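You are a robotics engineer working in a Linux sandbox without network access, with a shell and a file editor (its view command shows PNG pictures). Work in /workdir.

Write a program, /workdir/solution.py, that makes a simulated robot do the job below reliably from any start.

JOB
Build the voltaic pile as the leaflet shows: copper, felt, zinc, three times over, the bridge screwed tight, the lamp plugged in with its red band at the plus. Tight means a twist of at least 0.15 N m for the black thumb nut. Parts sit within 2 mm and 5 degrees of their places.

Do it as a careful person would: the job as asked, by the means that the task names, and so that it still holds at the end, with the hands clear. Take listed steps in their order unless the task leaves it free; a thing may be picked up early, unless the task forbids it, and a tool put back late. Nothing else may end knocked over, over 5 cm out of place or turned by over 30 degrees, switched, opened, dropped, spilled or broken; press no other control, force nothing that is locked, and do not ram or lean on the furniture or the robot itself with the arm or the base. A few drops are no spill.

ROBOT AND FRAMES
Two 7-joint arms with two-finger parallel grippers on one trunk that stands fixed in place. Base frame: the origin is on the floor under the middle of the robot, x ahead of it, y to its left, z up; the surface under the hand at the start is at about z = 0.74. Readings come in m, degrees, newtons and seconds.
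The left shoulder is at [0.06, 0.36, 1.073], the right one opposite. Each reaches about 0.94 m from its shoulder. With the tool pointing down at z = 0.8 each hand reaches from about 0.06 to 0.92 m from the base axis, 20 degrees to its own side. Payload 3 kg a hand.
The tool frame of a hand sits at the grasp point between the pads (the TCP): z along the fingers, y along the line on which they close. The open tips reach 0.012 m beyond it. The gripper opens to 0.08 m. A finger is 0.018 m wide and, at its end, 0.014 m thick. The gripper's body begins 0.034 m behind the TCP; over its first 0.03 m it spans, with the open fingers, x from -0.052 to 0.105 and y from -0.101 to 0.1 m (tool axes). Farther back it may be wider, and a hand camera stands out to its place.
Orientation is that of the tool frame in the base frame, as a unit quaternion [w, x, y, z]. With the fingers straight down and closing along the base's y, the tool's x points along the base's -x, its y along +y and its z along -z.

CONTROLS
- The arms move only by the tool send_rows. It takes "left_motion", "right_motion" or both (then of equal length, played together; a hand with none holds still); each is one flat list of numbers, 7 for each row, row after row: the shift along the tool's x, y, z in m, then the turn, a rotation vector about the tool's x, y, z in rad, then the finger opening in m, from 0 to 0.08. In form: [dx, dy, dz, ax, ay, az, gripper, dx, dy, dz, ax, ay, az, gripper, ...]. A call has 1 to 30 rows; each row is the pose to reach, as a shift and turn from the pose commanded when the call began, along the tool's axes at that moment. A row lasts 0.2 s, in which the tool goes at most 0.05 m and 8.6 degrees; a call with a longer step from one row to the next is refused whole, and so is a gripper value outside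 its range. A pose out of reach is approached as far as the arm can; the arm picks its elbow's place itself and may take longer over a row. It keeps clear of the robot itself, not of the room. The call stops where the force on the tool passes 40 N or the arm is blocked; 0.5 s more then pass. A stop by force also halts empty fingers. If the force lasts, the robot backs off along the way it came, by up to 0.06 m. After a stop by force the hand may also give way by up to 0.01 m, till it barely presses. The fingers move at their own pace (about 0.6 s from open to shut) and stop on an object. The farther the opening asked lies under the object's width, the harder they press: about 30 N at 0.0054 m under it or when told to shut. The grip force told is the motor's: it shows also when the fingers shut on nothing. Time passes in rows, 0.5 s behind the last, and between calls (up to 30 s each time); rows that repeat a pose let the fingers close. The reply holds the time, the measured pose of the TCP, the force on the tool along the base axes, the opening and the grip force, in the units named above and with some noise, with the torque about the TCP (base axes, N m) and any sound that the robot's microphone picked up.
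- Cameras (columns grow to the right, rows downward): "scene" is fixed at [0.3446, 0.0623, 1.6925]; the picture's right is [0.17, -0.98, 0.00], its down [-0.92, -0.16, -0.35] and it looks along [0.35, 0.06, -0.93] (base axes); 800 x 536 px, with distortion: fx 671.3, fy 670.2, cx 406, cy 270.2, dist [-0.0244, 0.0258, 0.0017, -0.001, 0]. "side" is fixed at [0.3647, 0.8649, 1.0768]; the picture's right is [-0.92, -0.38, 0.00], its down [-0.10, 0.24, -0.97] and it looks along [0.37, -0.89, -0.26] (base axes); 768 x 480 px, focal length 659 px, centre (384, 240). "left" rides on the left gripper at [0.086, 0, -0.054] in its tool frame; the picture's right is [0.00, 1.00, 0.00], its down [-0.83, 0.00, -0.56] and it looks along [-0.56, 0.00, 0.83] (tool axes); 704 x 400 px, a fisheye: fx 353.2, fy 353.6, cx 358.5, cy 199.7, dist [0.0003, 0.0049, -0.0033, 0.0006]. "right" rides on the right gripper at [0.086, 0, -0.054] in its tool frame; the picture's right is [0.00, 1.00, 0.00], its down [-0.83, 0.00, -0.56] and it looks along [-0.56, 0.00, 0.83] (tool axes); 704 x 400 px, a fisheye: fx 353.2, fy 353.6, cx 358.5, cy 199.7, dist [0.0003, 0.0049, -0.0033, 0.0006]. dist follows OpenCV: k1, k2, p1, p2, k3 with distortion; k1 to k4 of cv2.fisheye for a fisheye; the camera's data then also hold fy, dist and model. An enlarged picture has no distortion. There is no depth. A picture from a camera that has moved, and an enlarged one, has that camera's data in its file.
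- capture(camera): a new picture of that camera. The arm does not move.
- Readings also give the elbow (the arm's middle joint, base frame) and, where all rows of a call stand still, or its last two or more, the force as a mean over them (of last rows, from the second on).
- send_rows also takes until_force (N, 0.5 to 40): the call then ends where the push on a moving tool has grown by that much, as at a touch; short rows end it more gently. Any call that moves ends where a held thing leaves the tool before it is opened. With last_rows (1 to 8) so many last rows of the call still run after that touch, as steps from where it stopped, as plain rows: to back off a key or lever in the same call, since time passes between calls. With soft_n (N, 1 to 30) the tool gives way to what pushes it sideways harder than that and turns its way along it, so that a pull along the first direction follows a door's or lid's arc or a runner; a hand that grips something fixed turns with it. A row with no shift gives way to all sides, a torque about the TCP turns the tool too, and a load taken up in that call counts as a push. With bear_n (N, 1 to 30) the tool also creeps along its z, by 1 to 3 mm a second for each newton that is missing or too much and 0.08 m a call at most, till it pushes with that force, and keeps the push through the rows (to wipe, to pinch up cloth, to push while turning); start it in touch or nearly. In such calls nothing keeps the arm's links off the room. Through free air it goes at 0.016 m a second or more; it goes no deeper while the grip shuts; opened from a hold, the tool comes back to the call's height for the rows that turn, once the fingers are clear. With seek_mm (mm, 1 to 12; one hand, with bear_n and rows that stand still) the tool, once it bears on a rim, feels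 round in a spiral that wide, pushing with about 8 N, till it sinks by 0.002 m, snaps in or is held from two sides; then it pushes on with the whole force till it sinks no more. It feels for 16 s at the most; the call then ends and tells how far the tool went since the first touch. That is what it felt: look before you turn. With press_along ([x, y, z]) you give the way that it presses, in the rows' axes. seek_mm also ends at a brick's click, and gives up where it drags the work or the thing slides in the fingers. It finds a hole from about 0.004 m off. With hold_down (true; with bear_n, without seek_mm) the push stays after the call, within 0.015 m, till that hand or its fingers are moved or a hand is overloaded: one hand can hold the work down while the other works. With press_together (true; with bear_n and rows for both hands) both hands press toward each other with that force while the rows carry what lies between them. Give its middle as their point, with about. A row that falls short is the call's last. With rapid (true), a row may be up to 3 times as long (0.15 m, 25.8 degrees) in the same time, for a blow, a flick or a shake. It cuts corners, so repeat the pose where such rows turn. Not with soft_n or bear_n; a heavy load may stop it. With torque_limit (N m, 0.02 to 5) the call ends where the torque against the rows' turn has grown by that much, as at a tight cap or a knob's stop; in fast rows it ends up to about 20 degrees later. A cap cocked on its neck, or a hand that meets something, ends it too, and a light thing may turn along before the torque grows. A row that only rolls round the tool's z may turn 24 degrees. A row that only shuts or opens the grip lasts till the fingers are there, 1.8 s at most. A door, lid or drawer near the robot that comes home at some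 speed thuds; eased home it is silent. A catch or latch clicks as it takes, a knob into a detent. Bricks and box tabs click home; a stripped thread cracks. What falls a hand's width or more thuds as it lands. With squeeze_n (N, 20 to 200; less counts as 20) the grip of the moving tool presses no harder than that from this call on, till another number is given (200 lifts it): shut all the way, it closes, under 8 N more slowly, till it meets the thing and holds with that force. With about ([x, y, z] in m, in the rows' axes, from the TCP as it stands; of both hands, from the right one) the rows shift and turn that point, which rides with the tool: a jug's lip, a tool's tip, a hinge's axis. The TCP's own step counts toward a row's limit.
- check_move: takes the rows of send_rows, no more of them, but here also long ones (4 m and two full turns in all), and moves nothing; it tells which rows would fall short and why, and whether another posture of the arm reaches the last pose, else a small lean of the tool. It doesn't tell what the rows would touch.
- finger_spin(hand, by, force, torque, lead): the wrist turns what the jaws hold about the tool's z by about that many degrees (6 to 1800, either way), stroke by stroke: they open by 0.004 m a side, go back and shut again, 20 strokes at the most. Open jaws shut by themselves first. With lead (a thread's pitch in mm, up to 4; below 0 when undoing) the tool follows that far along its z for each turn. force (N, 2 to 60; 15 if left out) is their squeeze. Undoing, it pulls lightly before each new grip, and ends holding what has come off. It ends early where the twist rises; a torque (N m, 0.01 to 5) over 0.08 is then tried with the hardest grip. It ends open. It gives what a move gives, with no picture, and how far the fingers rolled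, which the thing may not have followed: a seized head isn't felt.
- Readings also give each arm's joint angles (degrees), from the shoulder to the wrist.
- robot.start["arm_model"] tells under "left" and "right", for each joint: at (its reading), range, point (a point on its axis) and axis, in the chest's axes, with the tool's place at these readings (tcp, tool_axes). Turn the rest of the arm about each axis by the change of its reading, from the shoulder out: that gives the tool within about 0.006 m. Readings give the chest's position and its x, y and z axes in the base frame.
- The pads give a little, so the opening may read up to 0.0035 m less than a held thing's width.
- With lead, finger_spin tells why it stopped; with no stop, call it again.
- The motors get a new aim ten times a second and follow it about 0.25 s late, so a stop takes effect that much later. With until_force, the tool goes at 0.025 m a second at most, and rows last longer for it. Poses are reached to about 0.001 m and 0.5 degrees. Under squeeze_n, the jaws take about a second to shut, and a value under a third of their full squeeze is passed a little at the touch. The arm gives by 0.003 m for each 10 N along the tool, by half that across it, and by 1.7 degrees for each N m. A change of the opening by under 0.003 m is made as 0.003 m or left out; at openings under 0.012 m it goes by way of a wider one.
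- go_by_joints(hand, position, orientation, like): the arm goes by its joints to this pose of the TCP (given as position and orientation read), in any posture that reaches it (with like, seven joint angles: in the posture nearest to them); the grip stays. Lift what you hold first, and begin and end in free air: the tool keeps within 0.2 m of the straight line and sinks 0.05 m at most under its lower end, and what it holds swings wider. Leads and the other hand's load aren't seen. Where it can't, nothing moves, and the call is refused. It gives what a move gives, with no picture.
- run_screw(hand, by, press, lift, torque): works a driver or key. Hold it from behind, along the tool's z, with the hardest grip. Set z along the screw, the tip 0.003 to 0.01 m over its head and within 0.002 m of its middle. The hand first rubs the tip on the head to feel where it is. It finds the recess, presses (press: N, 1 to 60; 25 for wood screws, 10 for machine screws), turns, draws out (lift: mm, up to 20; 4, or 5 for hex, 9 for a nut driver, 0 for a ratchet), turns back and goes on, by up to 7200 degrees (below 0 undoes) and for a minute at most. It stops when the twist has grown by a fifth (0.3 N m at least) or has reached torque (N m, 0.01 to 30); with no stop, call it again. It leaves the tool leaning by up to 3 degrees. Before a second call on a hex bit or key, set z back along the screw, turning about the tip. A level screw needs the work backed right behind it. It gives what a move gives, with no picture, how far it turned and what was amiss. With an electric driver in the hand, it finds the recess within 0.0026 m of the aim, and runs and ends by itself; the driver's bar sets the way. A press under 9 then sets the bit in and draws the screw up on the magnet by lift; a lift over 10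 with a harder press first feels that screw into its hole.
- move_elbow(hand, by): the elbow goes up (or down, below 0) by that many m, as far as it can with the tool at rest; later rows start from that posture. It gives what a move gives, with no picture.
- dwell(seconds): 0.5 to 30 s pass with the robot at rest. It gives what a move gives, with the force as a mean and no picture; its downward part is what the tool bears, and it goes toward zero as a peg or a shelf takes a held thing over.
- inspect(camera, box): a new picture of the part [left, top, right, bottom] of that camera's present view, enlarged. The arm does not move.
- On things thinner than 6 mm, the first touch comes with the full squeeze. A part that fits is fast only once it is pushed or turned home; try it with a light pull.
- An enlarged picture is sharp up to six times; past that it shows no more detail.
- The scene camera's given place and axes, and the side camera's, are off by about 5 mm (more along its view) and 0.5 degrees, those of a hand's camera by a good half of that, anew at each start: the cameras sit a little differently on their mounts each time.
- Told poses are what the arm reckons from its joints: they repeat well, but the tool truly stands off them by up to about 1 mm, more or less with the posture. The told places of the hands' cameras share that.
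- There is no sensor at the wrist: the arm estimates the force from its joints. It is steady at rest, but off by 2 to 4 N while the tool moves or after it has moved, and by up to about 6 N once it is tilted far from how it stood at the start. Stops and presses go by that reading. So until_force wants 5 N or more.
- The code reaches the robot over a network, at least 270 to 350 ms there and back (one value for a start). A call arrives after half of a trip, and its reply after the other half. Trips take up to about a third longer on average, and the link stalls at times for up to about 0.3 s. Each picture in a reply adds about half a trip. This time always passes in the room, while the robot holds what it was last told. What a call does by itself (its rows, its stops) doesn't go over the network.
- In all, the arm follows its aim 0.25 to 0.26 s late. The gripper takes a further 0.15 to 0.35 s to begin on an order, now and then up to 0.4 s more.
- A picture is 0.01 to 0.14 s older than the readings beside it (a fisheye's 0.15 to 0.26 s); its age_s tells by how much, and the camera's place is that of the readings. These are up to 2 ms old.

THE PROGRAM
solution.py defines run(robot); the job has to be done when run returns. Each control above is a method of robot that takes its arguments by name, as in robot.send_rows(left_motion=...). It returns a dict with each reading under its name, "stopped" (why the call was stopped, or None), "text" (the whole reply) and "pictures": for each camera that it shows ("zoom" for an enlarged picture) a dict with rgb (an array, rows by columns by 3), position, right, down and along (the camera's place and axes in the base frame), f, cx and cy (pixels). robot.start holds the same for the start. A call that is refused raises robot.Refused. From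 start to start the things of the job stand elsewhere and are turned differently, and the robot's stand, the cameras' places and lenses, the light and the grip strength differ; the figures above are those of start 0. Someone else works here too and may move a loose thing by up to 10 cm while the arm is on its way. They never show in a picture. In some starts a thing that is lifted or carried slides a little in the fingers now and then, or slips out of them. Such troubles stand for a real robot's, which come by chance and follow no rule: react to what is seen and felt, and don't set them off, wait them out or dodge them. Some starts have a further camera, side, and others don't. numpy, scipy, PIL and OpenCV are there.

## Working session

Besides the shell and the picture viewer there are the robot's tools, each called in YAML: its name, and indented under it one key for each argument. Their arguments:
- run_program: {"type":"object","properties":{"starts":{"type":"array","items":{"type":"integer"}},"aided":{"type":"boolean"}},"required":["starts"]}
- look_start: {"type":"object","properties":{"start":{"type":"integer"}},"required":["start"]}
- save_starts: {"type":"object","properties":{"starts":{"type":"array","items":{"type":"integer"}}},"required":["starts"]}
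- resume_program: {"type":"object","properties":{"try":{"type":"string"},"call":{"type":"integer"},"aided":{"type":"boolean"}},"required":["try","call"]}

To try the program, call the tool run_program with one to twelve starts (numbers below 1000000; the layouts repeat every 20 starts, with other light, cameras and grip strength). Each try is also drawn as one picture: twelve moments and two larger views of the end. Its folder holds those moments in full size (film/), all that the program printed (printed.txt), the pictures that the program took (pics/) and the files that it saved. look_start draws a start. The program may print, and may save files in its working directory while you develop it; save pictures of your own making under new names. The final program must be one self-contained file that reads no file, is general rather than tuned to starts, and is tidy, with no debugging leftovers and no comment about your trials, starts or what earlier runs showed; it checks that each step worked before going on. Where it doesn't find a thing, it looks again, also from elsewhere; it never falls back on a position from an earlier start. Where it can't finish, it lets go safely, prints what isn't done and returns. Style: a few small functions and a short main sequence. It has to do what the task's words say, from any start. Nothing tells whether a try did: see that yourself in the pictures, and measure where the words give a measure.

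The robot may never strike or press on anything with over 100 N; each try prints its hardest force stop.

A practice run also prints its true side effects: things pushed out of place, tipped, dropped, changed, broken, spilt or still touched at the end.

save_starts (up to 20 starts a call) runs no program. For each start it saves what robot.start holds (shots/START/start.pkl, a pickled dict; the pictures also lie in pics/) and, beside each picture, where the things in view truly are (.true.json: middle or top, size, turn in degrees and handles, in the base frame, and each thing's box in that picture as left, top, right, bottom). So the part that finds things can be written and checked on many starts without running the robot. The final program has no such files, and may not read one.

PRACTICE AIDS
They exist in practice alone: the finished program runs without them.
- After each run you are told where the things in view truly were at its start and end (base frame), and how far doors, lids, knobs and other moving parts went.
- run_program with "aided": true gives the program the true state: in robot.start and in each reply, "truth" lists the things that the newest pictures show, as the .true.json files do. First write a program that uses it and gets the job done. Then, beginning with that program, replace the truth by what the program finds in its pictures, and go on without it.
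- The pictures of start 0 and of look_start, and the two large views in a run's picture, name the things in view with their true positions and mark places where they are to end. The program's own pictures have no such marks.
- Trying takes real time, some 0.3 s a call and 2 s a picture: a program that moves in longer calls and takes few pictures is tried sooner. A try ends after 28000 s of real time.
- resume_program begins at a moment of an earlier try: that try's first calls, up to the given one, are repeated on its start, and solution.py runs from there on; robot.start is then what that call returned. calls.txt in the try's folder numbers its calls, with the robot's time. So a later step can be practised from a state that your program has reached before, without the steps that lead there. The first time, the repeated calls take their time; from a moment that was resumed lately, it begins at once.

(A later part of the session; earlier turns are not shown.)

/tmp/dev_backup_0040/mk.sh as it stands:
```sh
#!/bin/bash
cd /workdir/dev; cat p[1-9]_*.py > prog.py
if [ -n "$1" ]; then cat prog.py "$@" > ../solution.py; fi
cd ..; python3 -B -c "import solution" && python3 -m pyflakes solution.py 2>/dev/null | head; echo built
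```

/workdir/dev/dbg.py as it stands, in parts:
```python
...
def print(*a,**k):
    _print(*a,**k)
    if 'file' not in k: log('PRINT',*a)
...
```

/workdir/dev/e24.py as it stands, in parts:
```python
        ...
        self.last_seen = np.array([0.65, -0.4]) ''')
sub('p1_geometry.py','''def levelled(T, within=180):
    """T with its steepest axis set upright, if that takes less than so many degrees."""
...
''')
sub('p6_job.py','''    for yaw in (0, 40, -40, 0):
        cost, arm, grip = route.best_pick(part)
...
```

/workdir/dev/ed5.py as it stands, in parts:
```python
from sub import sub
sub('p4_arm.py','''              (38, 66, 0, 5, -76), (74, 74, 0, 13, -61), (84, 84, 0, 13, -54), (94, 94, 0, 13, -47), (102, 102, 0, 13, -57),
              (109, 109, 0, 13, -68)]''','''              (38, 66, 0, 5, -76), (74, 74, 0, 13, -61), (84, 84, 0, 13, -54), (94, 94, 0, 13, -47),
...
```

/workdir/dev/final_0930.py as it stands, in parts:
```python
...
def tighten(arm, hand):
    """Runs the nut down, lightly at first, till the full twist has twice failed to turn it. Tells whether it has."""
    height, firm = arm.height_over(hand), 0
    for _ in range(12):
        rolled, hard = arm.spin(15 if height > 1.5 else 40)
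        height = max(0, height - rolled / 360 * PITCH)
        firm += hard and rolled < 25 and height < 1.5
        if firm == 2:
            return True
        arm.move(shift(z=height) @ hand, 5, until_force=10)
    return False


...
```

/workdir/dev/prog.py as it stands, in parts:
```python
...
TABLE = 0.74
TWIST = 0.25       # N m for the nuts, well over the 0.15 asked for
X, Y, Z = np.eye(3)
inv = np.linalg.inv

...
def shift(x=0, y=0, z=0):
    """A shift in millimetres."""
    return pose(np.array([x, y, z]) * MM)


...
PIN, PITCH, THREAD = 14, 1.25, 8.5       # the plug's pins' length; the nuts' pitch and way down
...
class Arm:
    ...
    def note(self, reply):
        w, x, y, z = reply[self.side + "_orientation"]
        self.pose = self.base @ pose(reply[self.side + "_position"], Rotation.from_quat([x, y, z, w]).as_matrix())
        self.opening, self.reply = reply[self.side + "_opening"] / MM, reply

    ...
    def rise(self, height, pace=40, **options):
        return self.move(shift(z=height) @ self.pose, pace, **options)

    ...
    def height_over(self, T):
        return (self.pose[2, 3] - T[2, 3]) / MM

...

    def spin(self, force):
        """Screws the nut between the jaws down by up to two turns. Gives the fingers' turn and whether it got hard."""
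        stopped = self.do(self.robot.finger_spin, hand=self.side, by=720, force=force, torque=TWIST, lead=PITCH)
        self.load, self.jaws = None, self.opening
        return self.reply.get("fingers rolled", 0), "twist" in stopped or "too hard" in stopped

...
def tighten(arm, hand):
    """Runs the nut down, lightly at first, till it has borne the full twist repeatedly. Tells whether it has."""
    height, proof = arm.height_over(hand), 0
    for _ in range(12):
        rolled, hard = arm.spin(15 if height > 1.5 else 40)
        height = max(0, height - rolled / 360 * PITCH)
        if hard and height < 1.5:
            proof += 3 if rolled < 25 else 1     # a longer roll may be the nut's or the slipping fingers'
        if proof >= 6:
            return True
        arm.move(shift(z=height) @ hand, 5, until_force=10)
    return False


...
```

```bash
cd /workdir/dev; python3 - <<'E'
def rep(p,old,new):
    s=open(p).read(); assert s.count(old)==1,(p,old); open(p,'w').write(s.replace(old,new))
rep('p6_job.py','''    """Runs the nut down, lightly at first, till it has borne the full twist repeatedly. Tells whether it has."""
    height, proof = arm.height_over(hand), 0
    for _ in range(12):
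        rolled, hard = arm.spin(15 if height > 1.5 else 40)
        height = max(0, height - rolled / 360 * PITCH)
        if hard and height < 1.5:
            proof += 3 if rolled < 25 else 1     # a longer roll may be the nut's or the slipping fingers'
        if proof >= 6:
            return True
''','''    """Runs the nut down, lightly at first, till the full twist has twice failed to turn it. Tells whether it has."""
    height, firm, slips = arm.height_over(hand), 0, 0
    for _ in range(12):
        rolled, hard = arm.spin(15 if height > 1.5 else 40, TWIST if slips < 2 else WEAK_TWIST)
        slips += height == 0 and rolled >= 25
        height = max(0, height - rolled / 360 * PITCH)
        firm += hard and rolled < 25 and height < 1.5
        if firm == 2:
            return True
''')
rep('p4_arm.py','def spin(self, force):','def spin(self, force, torque):')
rep('p4_arm.py','force=force, torque=TWIST, lead','force=force, torque=torque, lead')
rep('p1_geometry.py','''TWIST = 0.25       # N m for the nuts, well over the 0.15 asked for
''','''TWIST = 0.25       # N m for the nuts, well over the 0.15 asked for
WEAK_TWIST = 0.2   # N m, for a grip that slips before that
''')
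E
./mk.sh; cp prog.py ../solution.py; python3 lint.py | head -3; awk 'length>120{print FILENAME": "FNR": "length}' ../solution.py; diff final_0930.py prog.py; cd ..; cat >> solution.py <<'E'


TWIST = 0.4
_spin = Arm.spin
def spin(self, force, torque):
    out = _spin(self, force, torque); print(force, torque, out); return out
Arm.spin = spin

def run(robot):
    arm = Arm.__new__(Arm); arm.robot, arm.side, arm.sign = robot, "right", -1
    arm.shoulder = np.array([0.06, -0.36, 1.073]); arm.base = np.eye(4); arm.load = None
    arm.note(robot.start); arm.jaws = arm.opening
    print(tighten(arm, shift(z=-1) @ arm.pose))
    arm.rise(40)
E
python3 -B -c "import solution"
```

```text
built
unused globals ['run']
Mishap unused methods []
Model unused methods []
19a20
> WEAK_TWIST = 0.2   # N m, for a grip that slips before that
728c729
<     def spin(self, force):
---
>     def spin(self, force, torque):
730c731
<         stopped = self.do(self.robot.finger_spin, hand=self.side, by=720, force=force, torque=TWIST, lead=PITCH)
---
>         stopped = self.do(self.robot.finger_spin, hand=self.side, by=720, force=force, torque=torque, lead=PITCH)
1312c1313
<     height, firm = arm.height_over(hand), 0
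---
>     height, firm, slips = arm.height_over(hand), 0, 0
1314c1315,1316
<         rolled, hard = arm.spin(15 if height > 1.5 else 40)
---
>         rolled, hard = arm.spin(15 if height > 1.5 else 40, TWIST if slips < 2 else WEAK_TWIST)
>         slips += height == 0 and rolled >= 25
```

resume_program:
  try: "069_start2242"
  call: 302
  aided: true

```text
start 2242: the program ran to its end; ended at 1316 s after 11 calls; force stops 0; side effects: none; picture: runs/073_start2242/film.png
truly, at the start (base frame, m): pile stand middle [0.668, -0.012, 0.78], turned -105.0 degrees; copper disc middle [0.767, 0.249, 0.759], turned -93.0 degrees; felt disc middle [0.623, 0.256, 0.76], turned -93.0 degrees; zinc disc middle [0.613, -0.222, 0.759], turned -90.0 degrees; copper disc middle [0.62, 0.18, 0.759], turned -93.0 degrees; felt disc middle [0.757, -0.222, 0.76], turned -90.0 degrees; zinc disc middle [0.692, 0.177, 0.759], turned -93.0 degrees; copper disc middle [0.685, -0.222, 0.759], turned -90.0 degrees; felt disc middle [0.764, 0.173, 0.76], turned -93.0 degrees; zinc disc middle [0.695, 0.252, 0.759], turned -93.0 degrees; brass bridge middle [0.735, -0.29, 0.759], turned 0.0 degrees; black thumb nut middle [0.75, -0.344, 0.755], turned -90.0 degrees; black thumb nut middle [0.688, -0.352, 0.755], turned -152.0 degrees; lamp plug middle [0.535, -0.289, 0.75], turned -23.0 degrees; fittings board middle [0.685, -0.275, 0.753], turned -90.0 degrees; disc board middle [0.693, 0.214, 0.75], turned -93.0 degrees
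truly, at the end (base frame, m): pile stand middle [0.666, -0.015, 0.78], turned -112.0 degrees; copper disc middle [0.689, 0.042, 0.795], turned -136.0 degrees; felt disc middle [0.689, 0.042, 0.786], turned -124.0 degrees; zinc disc middle [0.689, 0.042, 0.791], turned -85.0 degrees; copper disc middle [0.689, 0.042, 0.781], turned -106.0 degrees; felt disc middle [0.689, 0.042, 0.772], turned -79.0 degrees; zinc disc middle [0.689, 0.042, 0.777], turned -117.0 degrees; copper disc middle [0.689, 0.043, 0.767], turned -76.0 degrees; felt disc middle [0.689, 0.042, 0.8], turned -136.0 degrees; zinc disc middle [0.689, 0.042, 0.805], turned -114.0 degrees; brass bridge middle [0.675, 0.008, 0.809], turned 67.0 degrees; black thumb nut middle [0.661, -0.026, 0.818], turned 21.0 degrees; black thumb nut middle [0.689, 0.042, 0.818], turned -17.0 degrees; lamp plug middle [0.535, -0.289, 0.75], turned -23.0 degrees; disc board middle [0.693, 0.215, 0.75], turned -93.0 degrees; fittings board middle [0.685, -0.275, 0.753], turned -90.0 degrees
40 0.4 (720.0, False)
40 0.4 (691.0, False)
40 0.4 (591.0, True)
40 0.2 (2.0, True)
40 0.2 (2.0, True)
True
```

```bash
cd /workdir; cp dev/prog.py solution.py; cp dev/prog.py dev/cand_1135.py; md5sum solution.py; tail -5 solution.py
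```

```text
4841536977f696116e8c39a68d839851  solution.py
            bench.placed.append(bench.todo.pop(0))
    except Exception as mishap:     # whatever it is, the hands still have to let go and get clear
        print(f"Giving up: {mishap}.")
    clear_hands(bench)
    print("Not done: " + ", ".join(step.kind for step in bench.todo) + "." if bench.todo else "The pile is built.")
```

run_program:
  starts: [3250,3251,3252,3253,3254,3255,3256,3257,3258,3259]

```text
start 3250: the program ran to its end; ended at 1545 s after 512 calls; force stops 0; side effects: none; picture: runs/074_start3250/film.png
truly, at the start (base frame, m): pile stand middle [0.688, 0.154, 0.78], turned 138.0 degrees; copper disc middle [0.813, 0.443, 0.759], turned -96.0 degrees; felt disc middle [0.669, 0.458, 0.76], turned -96.0 degrees; zinc disc middle [0.663, -0.022, 0.759], turned -90.0 degrees; copper disc middle [0.661, 0.383, 0.759], turned -96.0 degrees; felt disc middle [0.807, -0.022, 0.76], turned -90.0 degrees; zinc disc middle [0.733, 0.375, 0.759], turned -96.0 degrees; copper disc middle [0.735, -0.022, 0.759], turned -90.0 degrees; felt disc middle [0.804, 0.367, 0.76], turned -96.0 degrees; zinc disc middle [0.741, 0.45, 0.759], turned -96.0 degrees; brass bridge middle [0.785, -0.09, 0.759], turned 0.0 degrees; black thumb nut middle [0.772, -0.151, 0.755], turned 29.0 degrees; black thumb nut middle [0.831, -0.139, 0.755], turned 109.0 degrees; lamp plug middle [0.612, -0.097, 0.755], turned 180.0 degrees; fittings board middle [0.735, -0.075, 0.753], turned -90.0 degrees
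truly, at the end (base frame, m): pile stand middle [0.687, 0.154, 0.78], turned 139.0 degrees; copper disc middle [0.733, 0.114, 0.767], turned -128.0 degrees; felt disc middle [0.734, 0.113, 0.772], turned -135.0 degrees; zinc disc middle [0.734, 0.113, 0.777], turned -82.0 degrees; copper disc middle [0.733, 0.114, 0.781], turned -132.0 degrees; felt disc middle [0.733, 0.113, 0.8], turned -67.0 degrees; zinc disc middle [0.733, 0.114, 0.791], turned 144.0 degrees; copper disc middle [0.733, 0.114, 0.795], turned -46.0 degrees; felt disc middle [0.733, 0.113, 0.786], turned -117.0 degrees; zinc disc middle [0.734, 0.114, 0.805], turned -135.0 degrees; brass bridge middle [0.705, 0.138, 0.809], turned 139.0 degrees; black thumb nut middle [0.733, 0.114, 0.818], turned 170.0 degrees; black thumb nut middle [0.678, 0.162, 0.818], turned -27.0 degrees; lamp plug middle [0.628, 0.206, 0.771], turned 139.0 degrees; disc board middle [0.737, 0.413, 0.75], turned -96.0 degrees
Step 6: the part slipped out of the fingers.
Step 6: the part slipped out of the fingers.
Step 6: the part slipped out of the fingers.
Step 7: the part slipped out of the fingers.
Step 12: the nut is no longer where it was.
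The pile is built.

start 3251: the program ran to its end; ended at 1179 s after 360 calls; force stops 0; side effects: none; picture: runs/074_start3251/film.png
truly, at the start (base frame, m): pile stand middle [0.647, -0.002, 0.78], turned -169.0 degrees; copper disc middle [0.711, 0.305, 0.759], turned -91.0 degrees; felt disc middle [0.567, 0.308, 0.76], turned -91.0 degrees; zinc disc middle [0.563, -0.172, 0.759], turned -90.0 degrees; copper disc middle [0.566, 0.232, 0.759], turned -91.0 degrees; felt disc middle [0.707, -0.172, 0.76], turned -90.0 degrees; zinc disc middle [0.638, 0.231, 0.759], turned -91.0 degrees; copper disc middle [0.635, -0.172, 0.759], turned -90.0 degrees; felt disc middle [0.71, 0.229, 0.76], turned -91.0 degrees; zinc disc middle [0.639, 0.307, 0.759], turned -91.0 degrees; brass bridge middle [0.685, -0.24, 0.759], turned 0.0 degrees; black thumb nut middle [0.7, -0.294, 0.755], turned -90.0 degrees; black thumb nut middle [0.625, -0.294, 0.755], turned -90.0 degrees; lamp plug middle [0.488, -0.224, 0.75], turned 20.0 degrees; disc board middle [0.638, 0.269, 0.75], turned -91.0 degrees; fittings board middle [0.635, -0.225, 0.753], turned -90.0 degrees
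truly, at the end (base frame, m): pile stand middle [0.647, -0.002, 0.78], turned -169.0 degrees; copper disc middle [0.708, 0.01, 0.781], turned -123.0 degrees; felt disc middle [0.708, 0.009, 0.772], turned -124.0 degrees; zinc disc middle [0.708, 0.009, 0.777], turned -76.0 degrees; copper disc middle [0.708, 0.01, 0.795], turned -106.0 degrees; felt disc middle [0.708, 0.009, 0.8], turned -66.0 degrees; zinc disc middle [0.707, 0.009, 0.791], turned -112.0 degrees; copper disc middle [0.707, 0.01, 0.767], turned -82.0 degrees; felt disc middle [0.708, 0.009, 0.786], turned -127.0 degrees; zinc disc middle [0.707, 0.01, 0.804], turned -103.0 degrees; brass bridge middle [0.671, 0.003, 0.809], turned 11.0 degrees; black thumb nut middle [0.635, -0.005, 0.818], turned 70.0 degrees; black thumb nut middle [0.708, 0.01, 0.818], turned -1.0 degrees; lamp plug middle [0.57, -0.018, 0.771], turned -169.0 degrees; orange t-shirt middle [0.589, 0.597, 0.771], its own corners (two of the hem, then the upper outer ends) [[0.621, 0.608, 0.749], [0.595, 0.615, 0.741], [0.531, 0.683, 0.741], [0.616, 0.497, 0.742]], the middle of its top edge [0.545, 0.58, 0.742], 21% lying open; fittings board middle [0.635, -0.225, 0.753], turned -90.0 degrees
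Step 9: the part slipped out of the fingers.
The pile is built.

start 3252: the program ran to its end; ended at 1161 s after 343 calls; force stops 0; side effects: none; picture: runs/074_start3252/film.png
truly, at the start (base frame, m): pile stand middle [0.648, 0.018, 0.78], turned -164.0 degrees; copper disc middle [0.799, 0.294, 0.759], turned -82.0 degrees; felt disc middle [0.656, 0.274, 0.76], turned -82.0 degrees; zinc disc middle [0.663, -0.171, 0.759], turned -91.0 degrees; copper disc middle [0.667, 0.199, 0.759], turned -82.0 degrees; felt disc middle [0.807, -0.172, 0.76], turned -90.0 degrees; zinc disc middle [0.738, 0.209, 0.759], turned -82.0 degrees; copper disc middle [0.735, -0.172, 0.759], turned -90.0 degrees; felt disc middle [0.809, 0.218, 0.76], turned -82.0 degrees; zinc disc middle [0.728, 0.284, 0.759], turned -82.0 degrees; brass bridge middle [0.785, -0.24, 0.759], turned 0.0 degrees; black thumb nut middle [0.832, -0.29, 0.755], turned -121.0 degrees; black thumb nut middle [0.756, -0.295, 0.755], turned 116.0 degrees; lamp plug middle [0.642, -0.205, 0.758], turned 58.0 degrees; fittings board middle [0.735, -0.225, 0.753], turned -90.0 degrees; disc board middle [0.733, 0.246, 0.75], turned -82.0 degrees
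truly, at the end (base frame, m): pile stand middle [0.647, 0.018, 0.78], turned -164.0 degrees; copper disc middle [0.706, 0.036, 0.781], turned -106.0 degrees; felt disc middle [0.707, 0.035, 0.772], turned -109.0 degrees; zinc disc middle [0.707, 0.036, 0.805], turned -73.0 degrees; copper disc middle [0.706, 0.035, 0.795], turned -100.0 degrees; felt disc middle [0.706, 0.035, 0.8], turned -56.0 degrees; zinc disc middle [0.706, 0.035, 0.791], turned -96.0 degrees; copper disc middle [0.707, 0.036, 0.767], turned -72.0 degrees; felt disc middle [0.706, 0.035, 0.786], turned -109.0 degrees; zinc disc middle [0.707, 0.035, 0.777], turned -106.0 degrees; brass bridge middle [0.671, 0.026, 0.809], turned 16.0 degrees; black thumb nut middle [0.635, 0.015, 0.818], turned 40.0 degrees; black thumb nut middle [0.707, 0.035, 0.818], turned -107.0 degrees; lamp plug middle [0.572, -0.003, 0.771], turned -164.0 degrees; orange t-shirt middle [0.689, 0.597, 0.771], its own corners (two of the hem, then the upper outer ends) [[0.721, 0.608, 0.749], [0.695, 0.615, 0.741], [0.631, 0.683, 0.741], [0.716, 0.497, 0.742]], the middle of its top edge [0.645, 0.58, 0.742], 21% lying open
The pile is built.

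start 3253: the program ran to its end; ended at 1287 s after 400 calls; force stops 0; side effects: none; picture: runs/074_start3253/film.png
truly, at the start (base frame, m): pile stand middle [0.594, 0.029, 0.78], turned -156.0 degrees; copper disc middle [0.747, 0.318, 0.759], turned -83.0 degrees; felt disc middle [0.604, 0.299, 0.76], turned -83.0 degrees; zinc disc middle [0.623, -0.17, 0.759], turned -88.0 degrees; copper disc middle [0.614, 0.224, 0.759], turned -83.0 degrees; felt disc middle [0.767, -0.166, 0.76], turned -88.0 degrees; zinc disc middle [0.685, 0.233, 0.759], turned -83.0 degrees; copper disc middle [0.695, -0.168, 0.759], turned -88.0 degrees; felt disc middle [0.757, 0.243, 0.76], turned -83.0 degrees; zinc disc middle [0.675, 0.309, 0.759], turned -83.0 degrees; brass bridge middle [0.747, -0.235, 0.759], turned 2.0 degrees; black thumb nut middle [0.764, -0.288, 0.755], turned -88.0 degrees; black thumb nut middle [0.689, -0.29, 0.755], turned -88.0 degrees; lamp plug middle [0.54, -0.282, 0.75], turned -86.0 degrees; fittings board middle [0.697, -0.221, 0.753], turned -88.0 degrees; disc board middle [0.68, 0.271, 0.75], turned -83.0 degrees
truly, at the end (base frame, m): pile stand middle [0.593, 0.029, 0.78], turned -156.0 degrees; copper disc middle [0.649, 0.054, 0.781], turned -107.0 degrees; felt disc middle [0.649, 0.054, 0.772], turned -96.0 degrees; zinc disc middle [0.649, 0.055, 0.777], turned -68.0 degrees; copper disc middle [0.65, 0.054, 0.795], turned -82.0 degrees; felt disc middle [0.649, 0.055, 0.8], turned -47.0 degrees; zinc disc middle [0.65, 0.055, 0.804], turned -84.0 degrees; copper disc middle [0.649, 0.054, 0.767], turned -73.0 degrees; felt disc middle [0.649, 0.055, 0.786], turned -88.0 degrees; zinc disc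 middle [0.649, 0.055, 0.791], turned -104.0 degrees; brass bridge middle [0.616, 0.04, 0.809], turned 24.0 degrees; black thumb nut middle [0.65, 0.055, 0.818], turned 16.0 degrees; black thumb nut middle [0.582, 0.025, 0.818], turned 109.0 degrees; lamp plug middle [0.522, -0.002, 0.771], turned -156.0 degrees; orange t-shirt middle [0.639, 0.597, 0.771], its own corners (two of the hem, then the upper outer ends) [[0.671, 0.608, 0.749], [0.645, 0.615, 0.741], [0.581, 0.683, 0.741], [0.666, 0.497, 0.742]], the middle of its top edge [0.595, 0.58, 0.742], 21% lying open; disc board middle [0.68, 0.271, 0.75], turned -83.0 degrees
Step 1: the part slipped out of the fingers.
Step 11: the nut is no longer where it was.
The pile is built.

start 3254: the program ran to its end; ended at 1374 s after 434 calls; force stops 0; side effects: none; picture: runs/074_start3254/film.png
truly, at the start (base frame, m): pile stand middle [0.606, 0.146, 0.78], turned -179.0 degrees; copper disc middle [0.714, 0.355, 0.759], turned -91.0 degrees; felt disc middle [0.57, 0.357, 0.76], turned -91.0 degrees; zinc disc middle [0.563, -0.122, 0.759], turned -90.0 degrees; copper disc middle [0.569, 0.281, 0.759], turned -91.0 degrees; felt disc middle [0.707, -0.122, 0.76], turned -90.0 degrees; zinc disc middle [0.641, 0.28, 0.759], turned -91.0 degrees; copper disc middle [0.635, -0.122, 0.759], turned -90.0 degrees; felt disc middle [0.713, 0.279, 0.76], turned -91.0 degrees; zinc disc middle [0.642, 0.356, 0.759], turned -91.0 degrees; brass bridge middle [0.685, -0.19, 0.759], turned 0.0 degrees; black thumb nut middle [0.7, -0.244, 0.755], turned -90.0 degrees; black thumb nut middle [0.625, -0.244, 0.755], turned -90.0 degrees; lamp plug middle [0.474, -0.21, 0.75], turned 39.0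 degrees; disc board middle [0.642, 0.318, 0.75], turned -91.0 degrees; fittings board middle [0.635, -0.175, 0.753], turned -90.0 degrees
truly, at the end (base frame, m): pile stand middle [0.606, 0.146, 0.78], turned -179.0 degrees; copper disc middle [0.668, 0.147, 0.767], turned -108.0 degrees; felt disc middle [0.667, 0.147, 0.772], turned -28.0 degrees; zinc disc middle [0.668, 0.147, 0.804], turned -67.0 degrees; copper disc middle [0.667, 0.147, 0.794], turned -103.0 degrees; felt disc middle [0.667, 0.147, 0.799], turned -63.0 degrees; zinc disc middle [0.667, 0.146, 0.79], turned -98.0 degrees; copper disc middle [0.667, 0.147, 0.781], turned -70.0 degrees; felt disc middle [0.667, 0.146, 0.786], turned -113.0 degrees; zinc disc middle [0.667, 0.147, 0.777], turned -105.0 degrees; brass bridge middle [0.631, 0.146, 0.809], turned -179.0 degrees; black thumb nut middle [0.668, 0.147, 0.817], turned -78.0 degrees; black thumb nut middle [0.594, 0.146, 0.818], turned 99.0 degrees; lamp plug middle [0.528, 0.144, 0.771], turned -179.0 degrees; orange t-shirt middle [0.589, 0.647, 0.771], its own corners (two of the hem, then the upper outer ends) [[0.621, 0.658, 0.749], [0.595, 0.665, 0.741], [0.531, 0.733, 0.741], [0.616, 0.547, 0.742]], the middle of its top edge [0.545, 0.63, 0.742], 21% lying open; disc board middle [0.642, 0.318, 0.75], turned -91.0 degrees
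Step 2: the part slipped out of the fingers.
Step 10: the part slipped out of the fingers.
Step 13: the plug is no longer where it was.
The pile is built.

start 3255: the program ran to its end; ended at 1296 s after 372 calls; force stops 0; side effects: none; picture: runs/074_start3255/film.png
truly, at the start (base frame, m): pile stand middle [0.626, 0.027, 0.78], turned -172.0 degrees; copper disc middle [0.749, 0.298, 0.759], turned -90.0 degrees; felt disc middle [0.605, 0.298, 0.76], turned -90.0 degrees; zinc disc middle [0.621, -0.173, 0.759], turned -87.0 degrees; copper disc middle [0.604, 0.222, 0.759], turned -90.0 degrees; felt disc middle [0.765, -0.167, 0.76], turned -87.0 degrees; zinc disc middle [0.676, 0.222, 0.759], turned -90.0 degrees; copper disc middle [0.693, -0.17, 0.759], turned -87.0 degrees; felt disc middle [0.748, 0.222, 0.76], turned -90.0 degrees; zinc disc middle [0.677, 0.298, 0.759], turned -90.0 degrees; brass bridge middle [0.746, -0.236, 0.759], turned 3.0 degrees; black thumb nut middle [0.783, -0.297, 0.755], turned 83.0 degrees; black thumb nut middle [0.688, -0.293, 0.755], turned -87.0 degrees; lamp plug middle [0.52, -0.151, 0.75], turned 146.0 degrees; fittings board middle [0.695, -0.223, 0.753], turned -87.0 degrees; disc board middle [0.676, 0.26, 0.75], turned -90.0 degrees
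truly, at the end (base frame, m): pile stand middle [0.626, 0.027, 0.78], turned -172.0 degrees; copper disc middle [0.687, 0.035, 0.78], turned -105.0 degrees; felt disc middle [0.687, 0.035, 0.785], turned -100.0 degrees; zinc disc middle [0.687, 0.035, 0.79], turned -65.0 degrees; copper disc middle [0.687, 0.036, 0.794], turned -103.0 degrees; felt disc middle [0.687, 0.035, 0.799], turned -50.0 degrees; zinc disc middle [0.687, 0.036, 0.777], turned -98.0 degrees; copper disc middle [0.687, 0.035, 0.767], turned -66.0 degrees; felt disc middle [0.687, 0.035, 0.772], turned -106.0 degrees; zinc disc middle [0.687, 0.035, 0.804], turned -113.0 degrees; brass bridge middle [0.651, 0.031, 0.809], turned 7.0 degrees; black thumb nut middle [0.614, 0.026, 0.818], turned -84.0 degrees; black thumb nut middle [0.687, 0.036, 0.817], turned -43.0 degrees; lamp plug middle [0.548, 0.017, 0.771], turned -172.0 degrees; orange t-shirt middle [0.639, 0.597, 0.771], its own corners (two of the hem, then the upper outer ends) [[0.671, 0.608, 0.749], [0.645, 0.615, 0.741], [0.581, 0.683, 0.741], [0.666, 0.497, 0.742]], the middle of its top edge [0.595, 0.58, 0.742], 21% lying open; disc board middle [0.676, 0.26, 0.75], turned -90.0 degrees
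The pile is built.

start 3256: the program ran to its end; ended at 1154 s after 355 calls; force stops 0; side effects: none; picture: runs/074_start3256/film.png
truly, at the start (base frame, m): pile stand middle [0.567, 0.051, 0.78], turned -169.0 degrees; copper disc middle [0.709, 0.348, 0.759], turned -87.0 degrees; felt disc middle [0.566, 0.34, 0.76], turned -87.0 degrees; zinc disc middle [0.563, -0.122, 0.759], turned -90.0 degrees; copper disc middle [0.57, 0.264, 0.759], turned -87.0 degrees; felt disc middle [0.707, -0.122, 0.76], turned -90.0 degrees; zinc disc middle [0.642, 0.268, 0.759], turned -87.0 degrees; copper disc middle [0.635, -0.122, 0.759], turned -90.0 degrees; felt disc middle [0.714, 0.272, 0.76], turned -87.0 degrees; zinc disc middle [0.638, 0.344, 0.759], turned -87.0 degrees; brass bridge middle [0.685, -0.19, 0.759], turned 0.0 degrees; black thumb nut middle [0.61, -0.252, 0.755], turned 47.0 degrees; black thumb nut middle [0.604, -0.203, 0.755], turned -45.0 degrees; lamp plug middle [0.504, -0.221, 0.754], turned 149.0 degrees; fittings board middle [0.635, -0.175, 0.753], turned -90.0 degrees; disc board middle [0.64, 0.306, 0.75], turned -87.0 degrees
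truly, at the end (base frame, m): pile stand middle [0.567, 0.05, 0.78], turned -169.0 degrees; copper disc middle [0.627, 0.063, 0.781], turned -123.0 degrees; felt disc middle [0.627, 0.063, 0.772], turned -125.0 degrees; zinc disc middle [0.627, 0.063, 0.777], turned -79.0 degrees; copper disc middle [0.627, 0.062, 0.795], turned -104.0 degrees; felt disc middle [0.627, 0.063, 0.8], turned -53.0 degrees; zinc disc middle [0.627, 0.062, 0.791], turned -115.0 degrees; copper disc middle [0.627, 0.062, 0.767], turned -70.0 degrees; felt disc middle [0.627, 0.063, 0.786], turned -124.0 degrees; zinc disc middle [0.627, 0.063, 0.804], turned -122.0 degrees; brass bridge middle [0.591, 0.056, 0.809], turned 12.0 degrees; black thumb nut middle [0.627, 0.063, 0.818], turned 145.0 degrees; black thumb nut middle [0.555, 0.048, 0.818], turned 179.0 degrees; lamp plug middle [0.49, 0.035, 0.771], turned -169.0 degrees; orange t-shirt middle [0.589, 0.647, 0.771], its own corners (two of the hem, then the upper outer ends) [[0.621, 0.658, 0.749], [0.595, 0.665, 0.741], [0.531, 0.733, 0.741], [0.616, 0.547, 0.742]], the middle of its top edge [0.545, 0.63, 0.742], 21% lying open; disc board middle [0.64, 0.306, 0.75], turned -87.0 degrees
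The pile is built.

start 3257: the program ran to its end; ended at 1253 s after 384 calls; force stops 0; side effects: none; picture: runs/074_start3257/film.png
truly, at the start (base frame, m): pile stand middle [0.552, 0.097, 0.78], turned 161.0 degrees; copper disc middle [0.718, 0.335, 0.759], turned -92.0 degrees; felt disc middle [0.574, 0.341, 0.76], turned -92.0 degrees; zinc disc middle [0.576, -0.125, 0.759], turned -91.0 degrees; copper disc middle [0.571, 0.265, 0.759], turned -92.0 degrees; felt disc middle [0.719, -0.128, 0.76], turned -91.0 degrees; zinc disc middle [0.643, 0.262, 0.759], turned -92.0 degrees; copper disc middle [0.648, -0.127, 0.759], turned -91.0 degrees; felt disc middle [0.715, 0.259, 0.76], turned -92.0 degrees; zinc disc middle [0.646, 0.338, 0.759], turned -92.0 degrees; brass bridge middle [0.696, -0.195, 0.759], turned -1.0 degrees; black thumb nut middle [0.693, -0.243, 0.755], turned 46.0 degrees; black thumb nut middle [0.635, -0.248, 0.755], turned -91.0 degrees; lamp plug middle [0.52, -0.238, 0.755], turned 179.0 degrees; fittings board middle [0.647, -0.18, 0.753], turned -91.0 degrees; disc board middle [0.645, 0.3, 0.75], turned -92.0 degrees
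truly, at the end (base frame, m): pile stand middle [0.551, 0.096, 0.78], turned 161.0 degrees; copper disc middle [0.609, 0.075, 0.795], turned -126.0 degrees; felt disc middle [0.61, 0.076, 0.772], turned -121.0 degrees; zinc disc middle [0.609, 0.076, 0.777], turned -69.0 degrees; copper disc middle [0.609, 0.076, 0.781], turned -115.0 degrees; felt disc middle [0.609, 0.076, 0.8], turned -47.0 degrees; zinc disc middle [0.61, 0.076, 0.804], turned -110.0 degrees; copper disc middle [0.609, 0.076, 0.767], turned -70.0 degrees; felt disc middle [0.609, 0.076, 0.786], turned -128.0 degrees; zinc disc middle [0.61, 0.075, 0.791], turned -127.0 degrees; brass bridge middle [0.574, 0.088, 0.809], turned 161.0 degrees; black thumb nut middle [0.54, 0.1, 0.818], turned -169.0 degrees; black thumb nut middle [0.609, 0.075, 0.818], turned 12.0 degrees; lamp plug middle [0.477, 0.122, 0.771], turned 161.0 degrees; orange t-shirt middle [0.589, 0.647, 0.771], its own corners (two of the hem, then the upper outer ends) [[0.621, 0.658, 0.749], [0.595, 0.665, 0.741], [0.531, 0.733, 0.741], [0.616, 0.547, 0.742]], the middle of its top edge [0.545, 0.63, 0.742], 21% lying open; disc board middle [0.645, 0.3, 0.75], turned -92.0 degrees
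The pile is built.

start 3258: the program ran to its end; ended at 1173 s after 355 calls; force stops 0; side effects: none; picture: runs/074_start3258/film.png
truly, at the start (base frame, m): pile stand middle [0.649, -0.012, 0.78], turned 6.0 degrees; copper disc middle [0.746, 0.292, 0.759], turned -88.0 degrees; felt disc middle [0.602, 0.287, 0.76], turned -88.0 degrees; zinc disc middle [0.612, -0.179, 0.759], turned -85.0 degrees; copper disc middle [0.604, 0.211, 0.759], turned -88.0 degrees; felt disc middle [0.755, -0.167, 0.76], turned -85.0 degrees; zinc disc middle [0.676, 0.213, 0.759], turned -88.0 degrees; copper disc middle [0.684, -0.173, 0.759], turned -85.0 degrees; felt disc middle [0.748, 0.216, 0.76], turned -88.0 degrees; zinc disc middle [0.674, 0.289, 0.759], turned -88.0 degrees; brass bridge middle [0.739, -0.237, 0.759], turned 5.0 degrees; black thumb nut middle [0.728, -0.3, 0.755], turned -165.0 degrees; black thumb nut middle [0.684, -0.296, 0.755], turned -85.0 degrees; lamp plug middle [0.534, -0.213, 0.75], turned 91.0 degrees; fittings board middle [0.688, -0.226, 0.753], turned -85.0 degrees; disc board middle [0.675, 0.251, 0.75], turned -88.0 degrees
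truly, at the end (base frame, m): pile stand middle [0.648, -0.012, 0.78], turned 6.0 degrees; copper disc middle [0.587, -0.019, 0.78], turned -116.0 degrees; felt disc middle [0.587, -0.019, 0.785], turned -117.0 degrees; zinc disc middle [0.587, -0.019, 0.777], turned -81.0 degrees; copper disc middle [0.586, -0.018, 0.794], turned -104.0 degrees; felt disc middle [0.586, -0.018, 0.799], turned -71.0 degrees; zinc disc middle [0.587, -0.018, 0.79], turned -116.0 degrees; copper disc middle [0.587, -0.019, 0.767], turned -65.0 degrees; felt disc middle [0.587, -0.018, 0.772], turned -113.0 degrees; zinc disc middle [0.586, -0.019, 0.804], turned -116.0 degrees; brass bridge middle [0.623, -0.015, 0.809], turned 7.0 degrees; black thumb nut middle [0.66, -0.011, 0.818], turned 8.0 degrees; black thumb nut middle [0.586, -0.019, 0.817], turned -66.0 degrees; lamp plug middle [0.726, -0.003, 0.771], turned 6.0 degrees; orange t-shirt middle [0.639, 0.597, 0.771], its own corners (two of the hem, then the upper outer ends) [[0.671, 0.608, 0.749], [0.645, 0.615, 0.741], [0.581, 0.683, 0.741], [0.666, 0.497, 0.742]], the middle of its top edge [0.595, 0.58, 0.742], 21% lying open; fittings board middle [0.688, -0.226, 0.753], turned -85.0 degrees
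The pile is built.

start 3259: the program ran to its end; ended at 1322 s after 376 calls; force stops 0; side effects: none; picture: runs/074_start3259/film.png
truly, at the start (base frame, m): pile stand middle [0.64, 0.113, 0.78], turned 5.0 degrees; copper disc middle [0.715, 0.36, 0.759], turned -97.0 degrees; felt disc middle [0.572, 0.378, 0.76], turned -97.0 degrees; zinc disc middle [0.544, -0.129, 0.759], turned -86.0 degrees; copper disc middle [0.562, 0.303, 0.759], turned -97.0 degrees; felt disc middle [0.688, -0.118, 0.76], turned -86.0 degrees; zinc disc middle [0.634, 0.294, 0.759], turned -97.0 degrees; copper disc middle [0.616, -0.124, 0.759], turned -86.0 degrees; felt disc middle [0.705, 0.285, 0.76], turned -97.0 degrees; zinc disc middle [0.643, 0.369, 0.759], turned -97.0 degrees; brass bridge middle [0.671, -0.188, 0.759], turned 4.0 degrees; black thumb nut middle [0.667, -0.25, 0.755], turned 79.0 degrees; black thumb nut middle [0.616, -0.246, 0.755], turned -86.0 degrees; lamp plug middle [0.504, -0.221, 0.756], turned -176.0 degrees; disc board middle [0.638, 0.332, 0.75], turned -97.0 degrees; fittings board middle [0.62, -0.176, 0.753], turned -86.0 degrees
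truly, at the end (base frame, m): pile stand middle [0.638, 0.112, 0.78], turned 5.0 degrees; copper disc middle [0.577, 0.107, 0.78], turned -121.0 degrees; felt disc middle [0.578, 0.107, 0.772], turned -128.0 degrees; zinc disc middle [0.577, 0.107, 0.79], turned -60.0 degrees; copper disc middle [0.577, 0.107, 0.794], turned -121.0 degrees; felt disc middle [0.577, 0.107, 0.799], turned -79.0 degrees; zinc disc middle [0.577, 0.107, 0.777], turned -117.0 degrees; copper disc middle [0.577, 0.107, 0.767], turned -72.0 degrees; felt disc middle [0.577, 0.107, 0.785], turned -124.0 degrees; zinc disc middle [0.577, 0.107, 0.804], turned -117.0 degrees; brass bridge middle [0.613, 0.11, 0.809], turned -176.0 degrees; black thumb nut middle [0.577, 0.107, 0.817], turned 108.0 degrees; black thumb nut middle [0.65, 0.113, 0.818], turned 84.0 degrees; lamp plug middle [0.716, 0.119, 0.77], turned 5.0 degrees; orange t-shirt middle [0.589, 0.647, 0.771], its own corners (two of the hem, then the upper outer ends) [[0.621, 0.658, 0.749], [0.595, 0.665, 0.741], [0.531, 0.733, 0.741], [0.616, 0.547, 0.742]], the middle of its top edge [0.545, 0.63, 0.742], 21% lying open; disc board middle [0.638, 0.332, 0.75], turned -97.0 degrees
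The pile is built.
```

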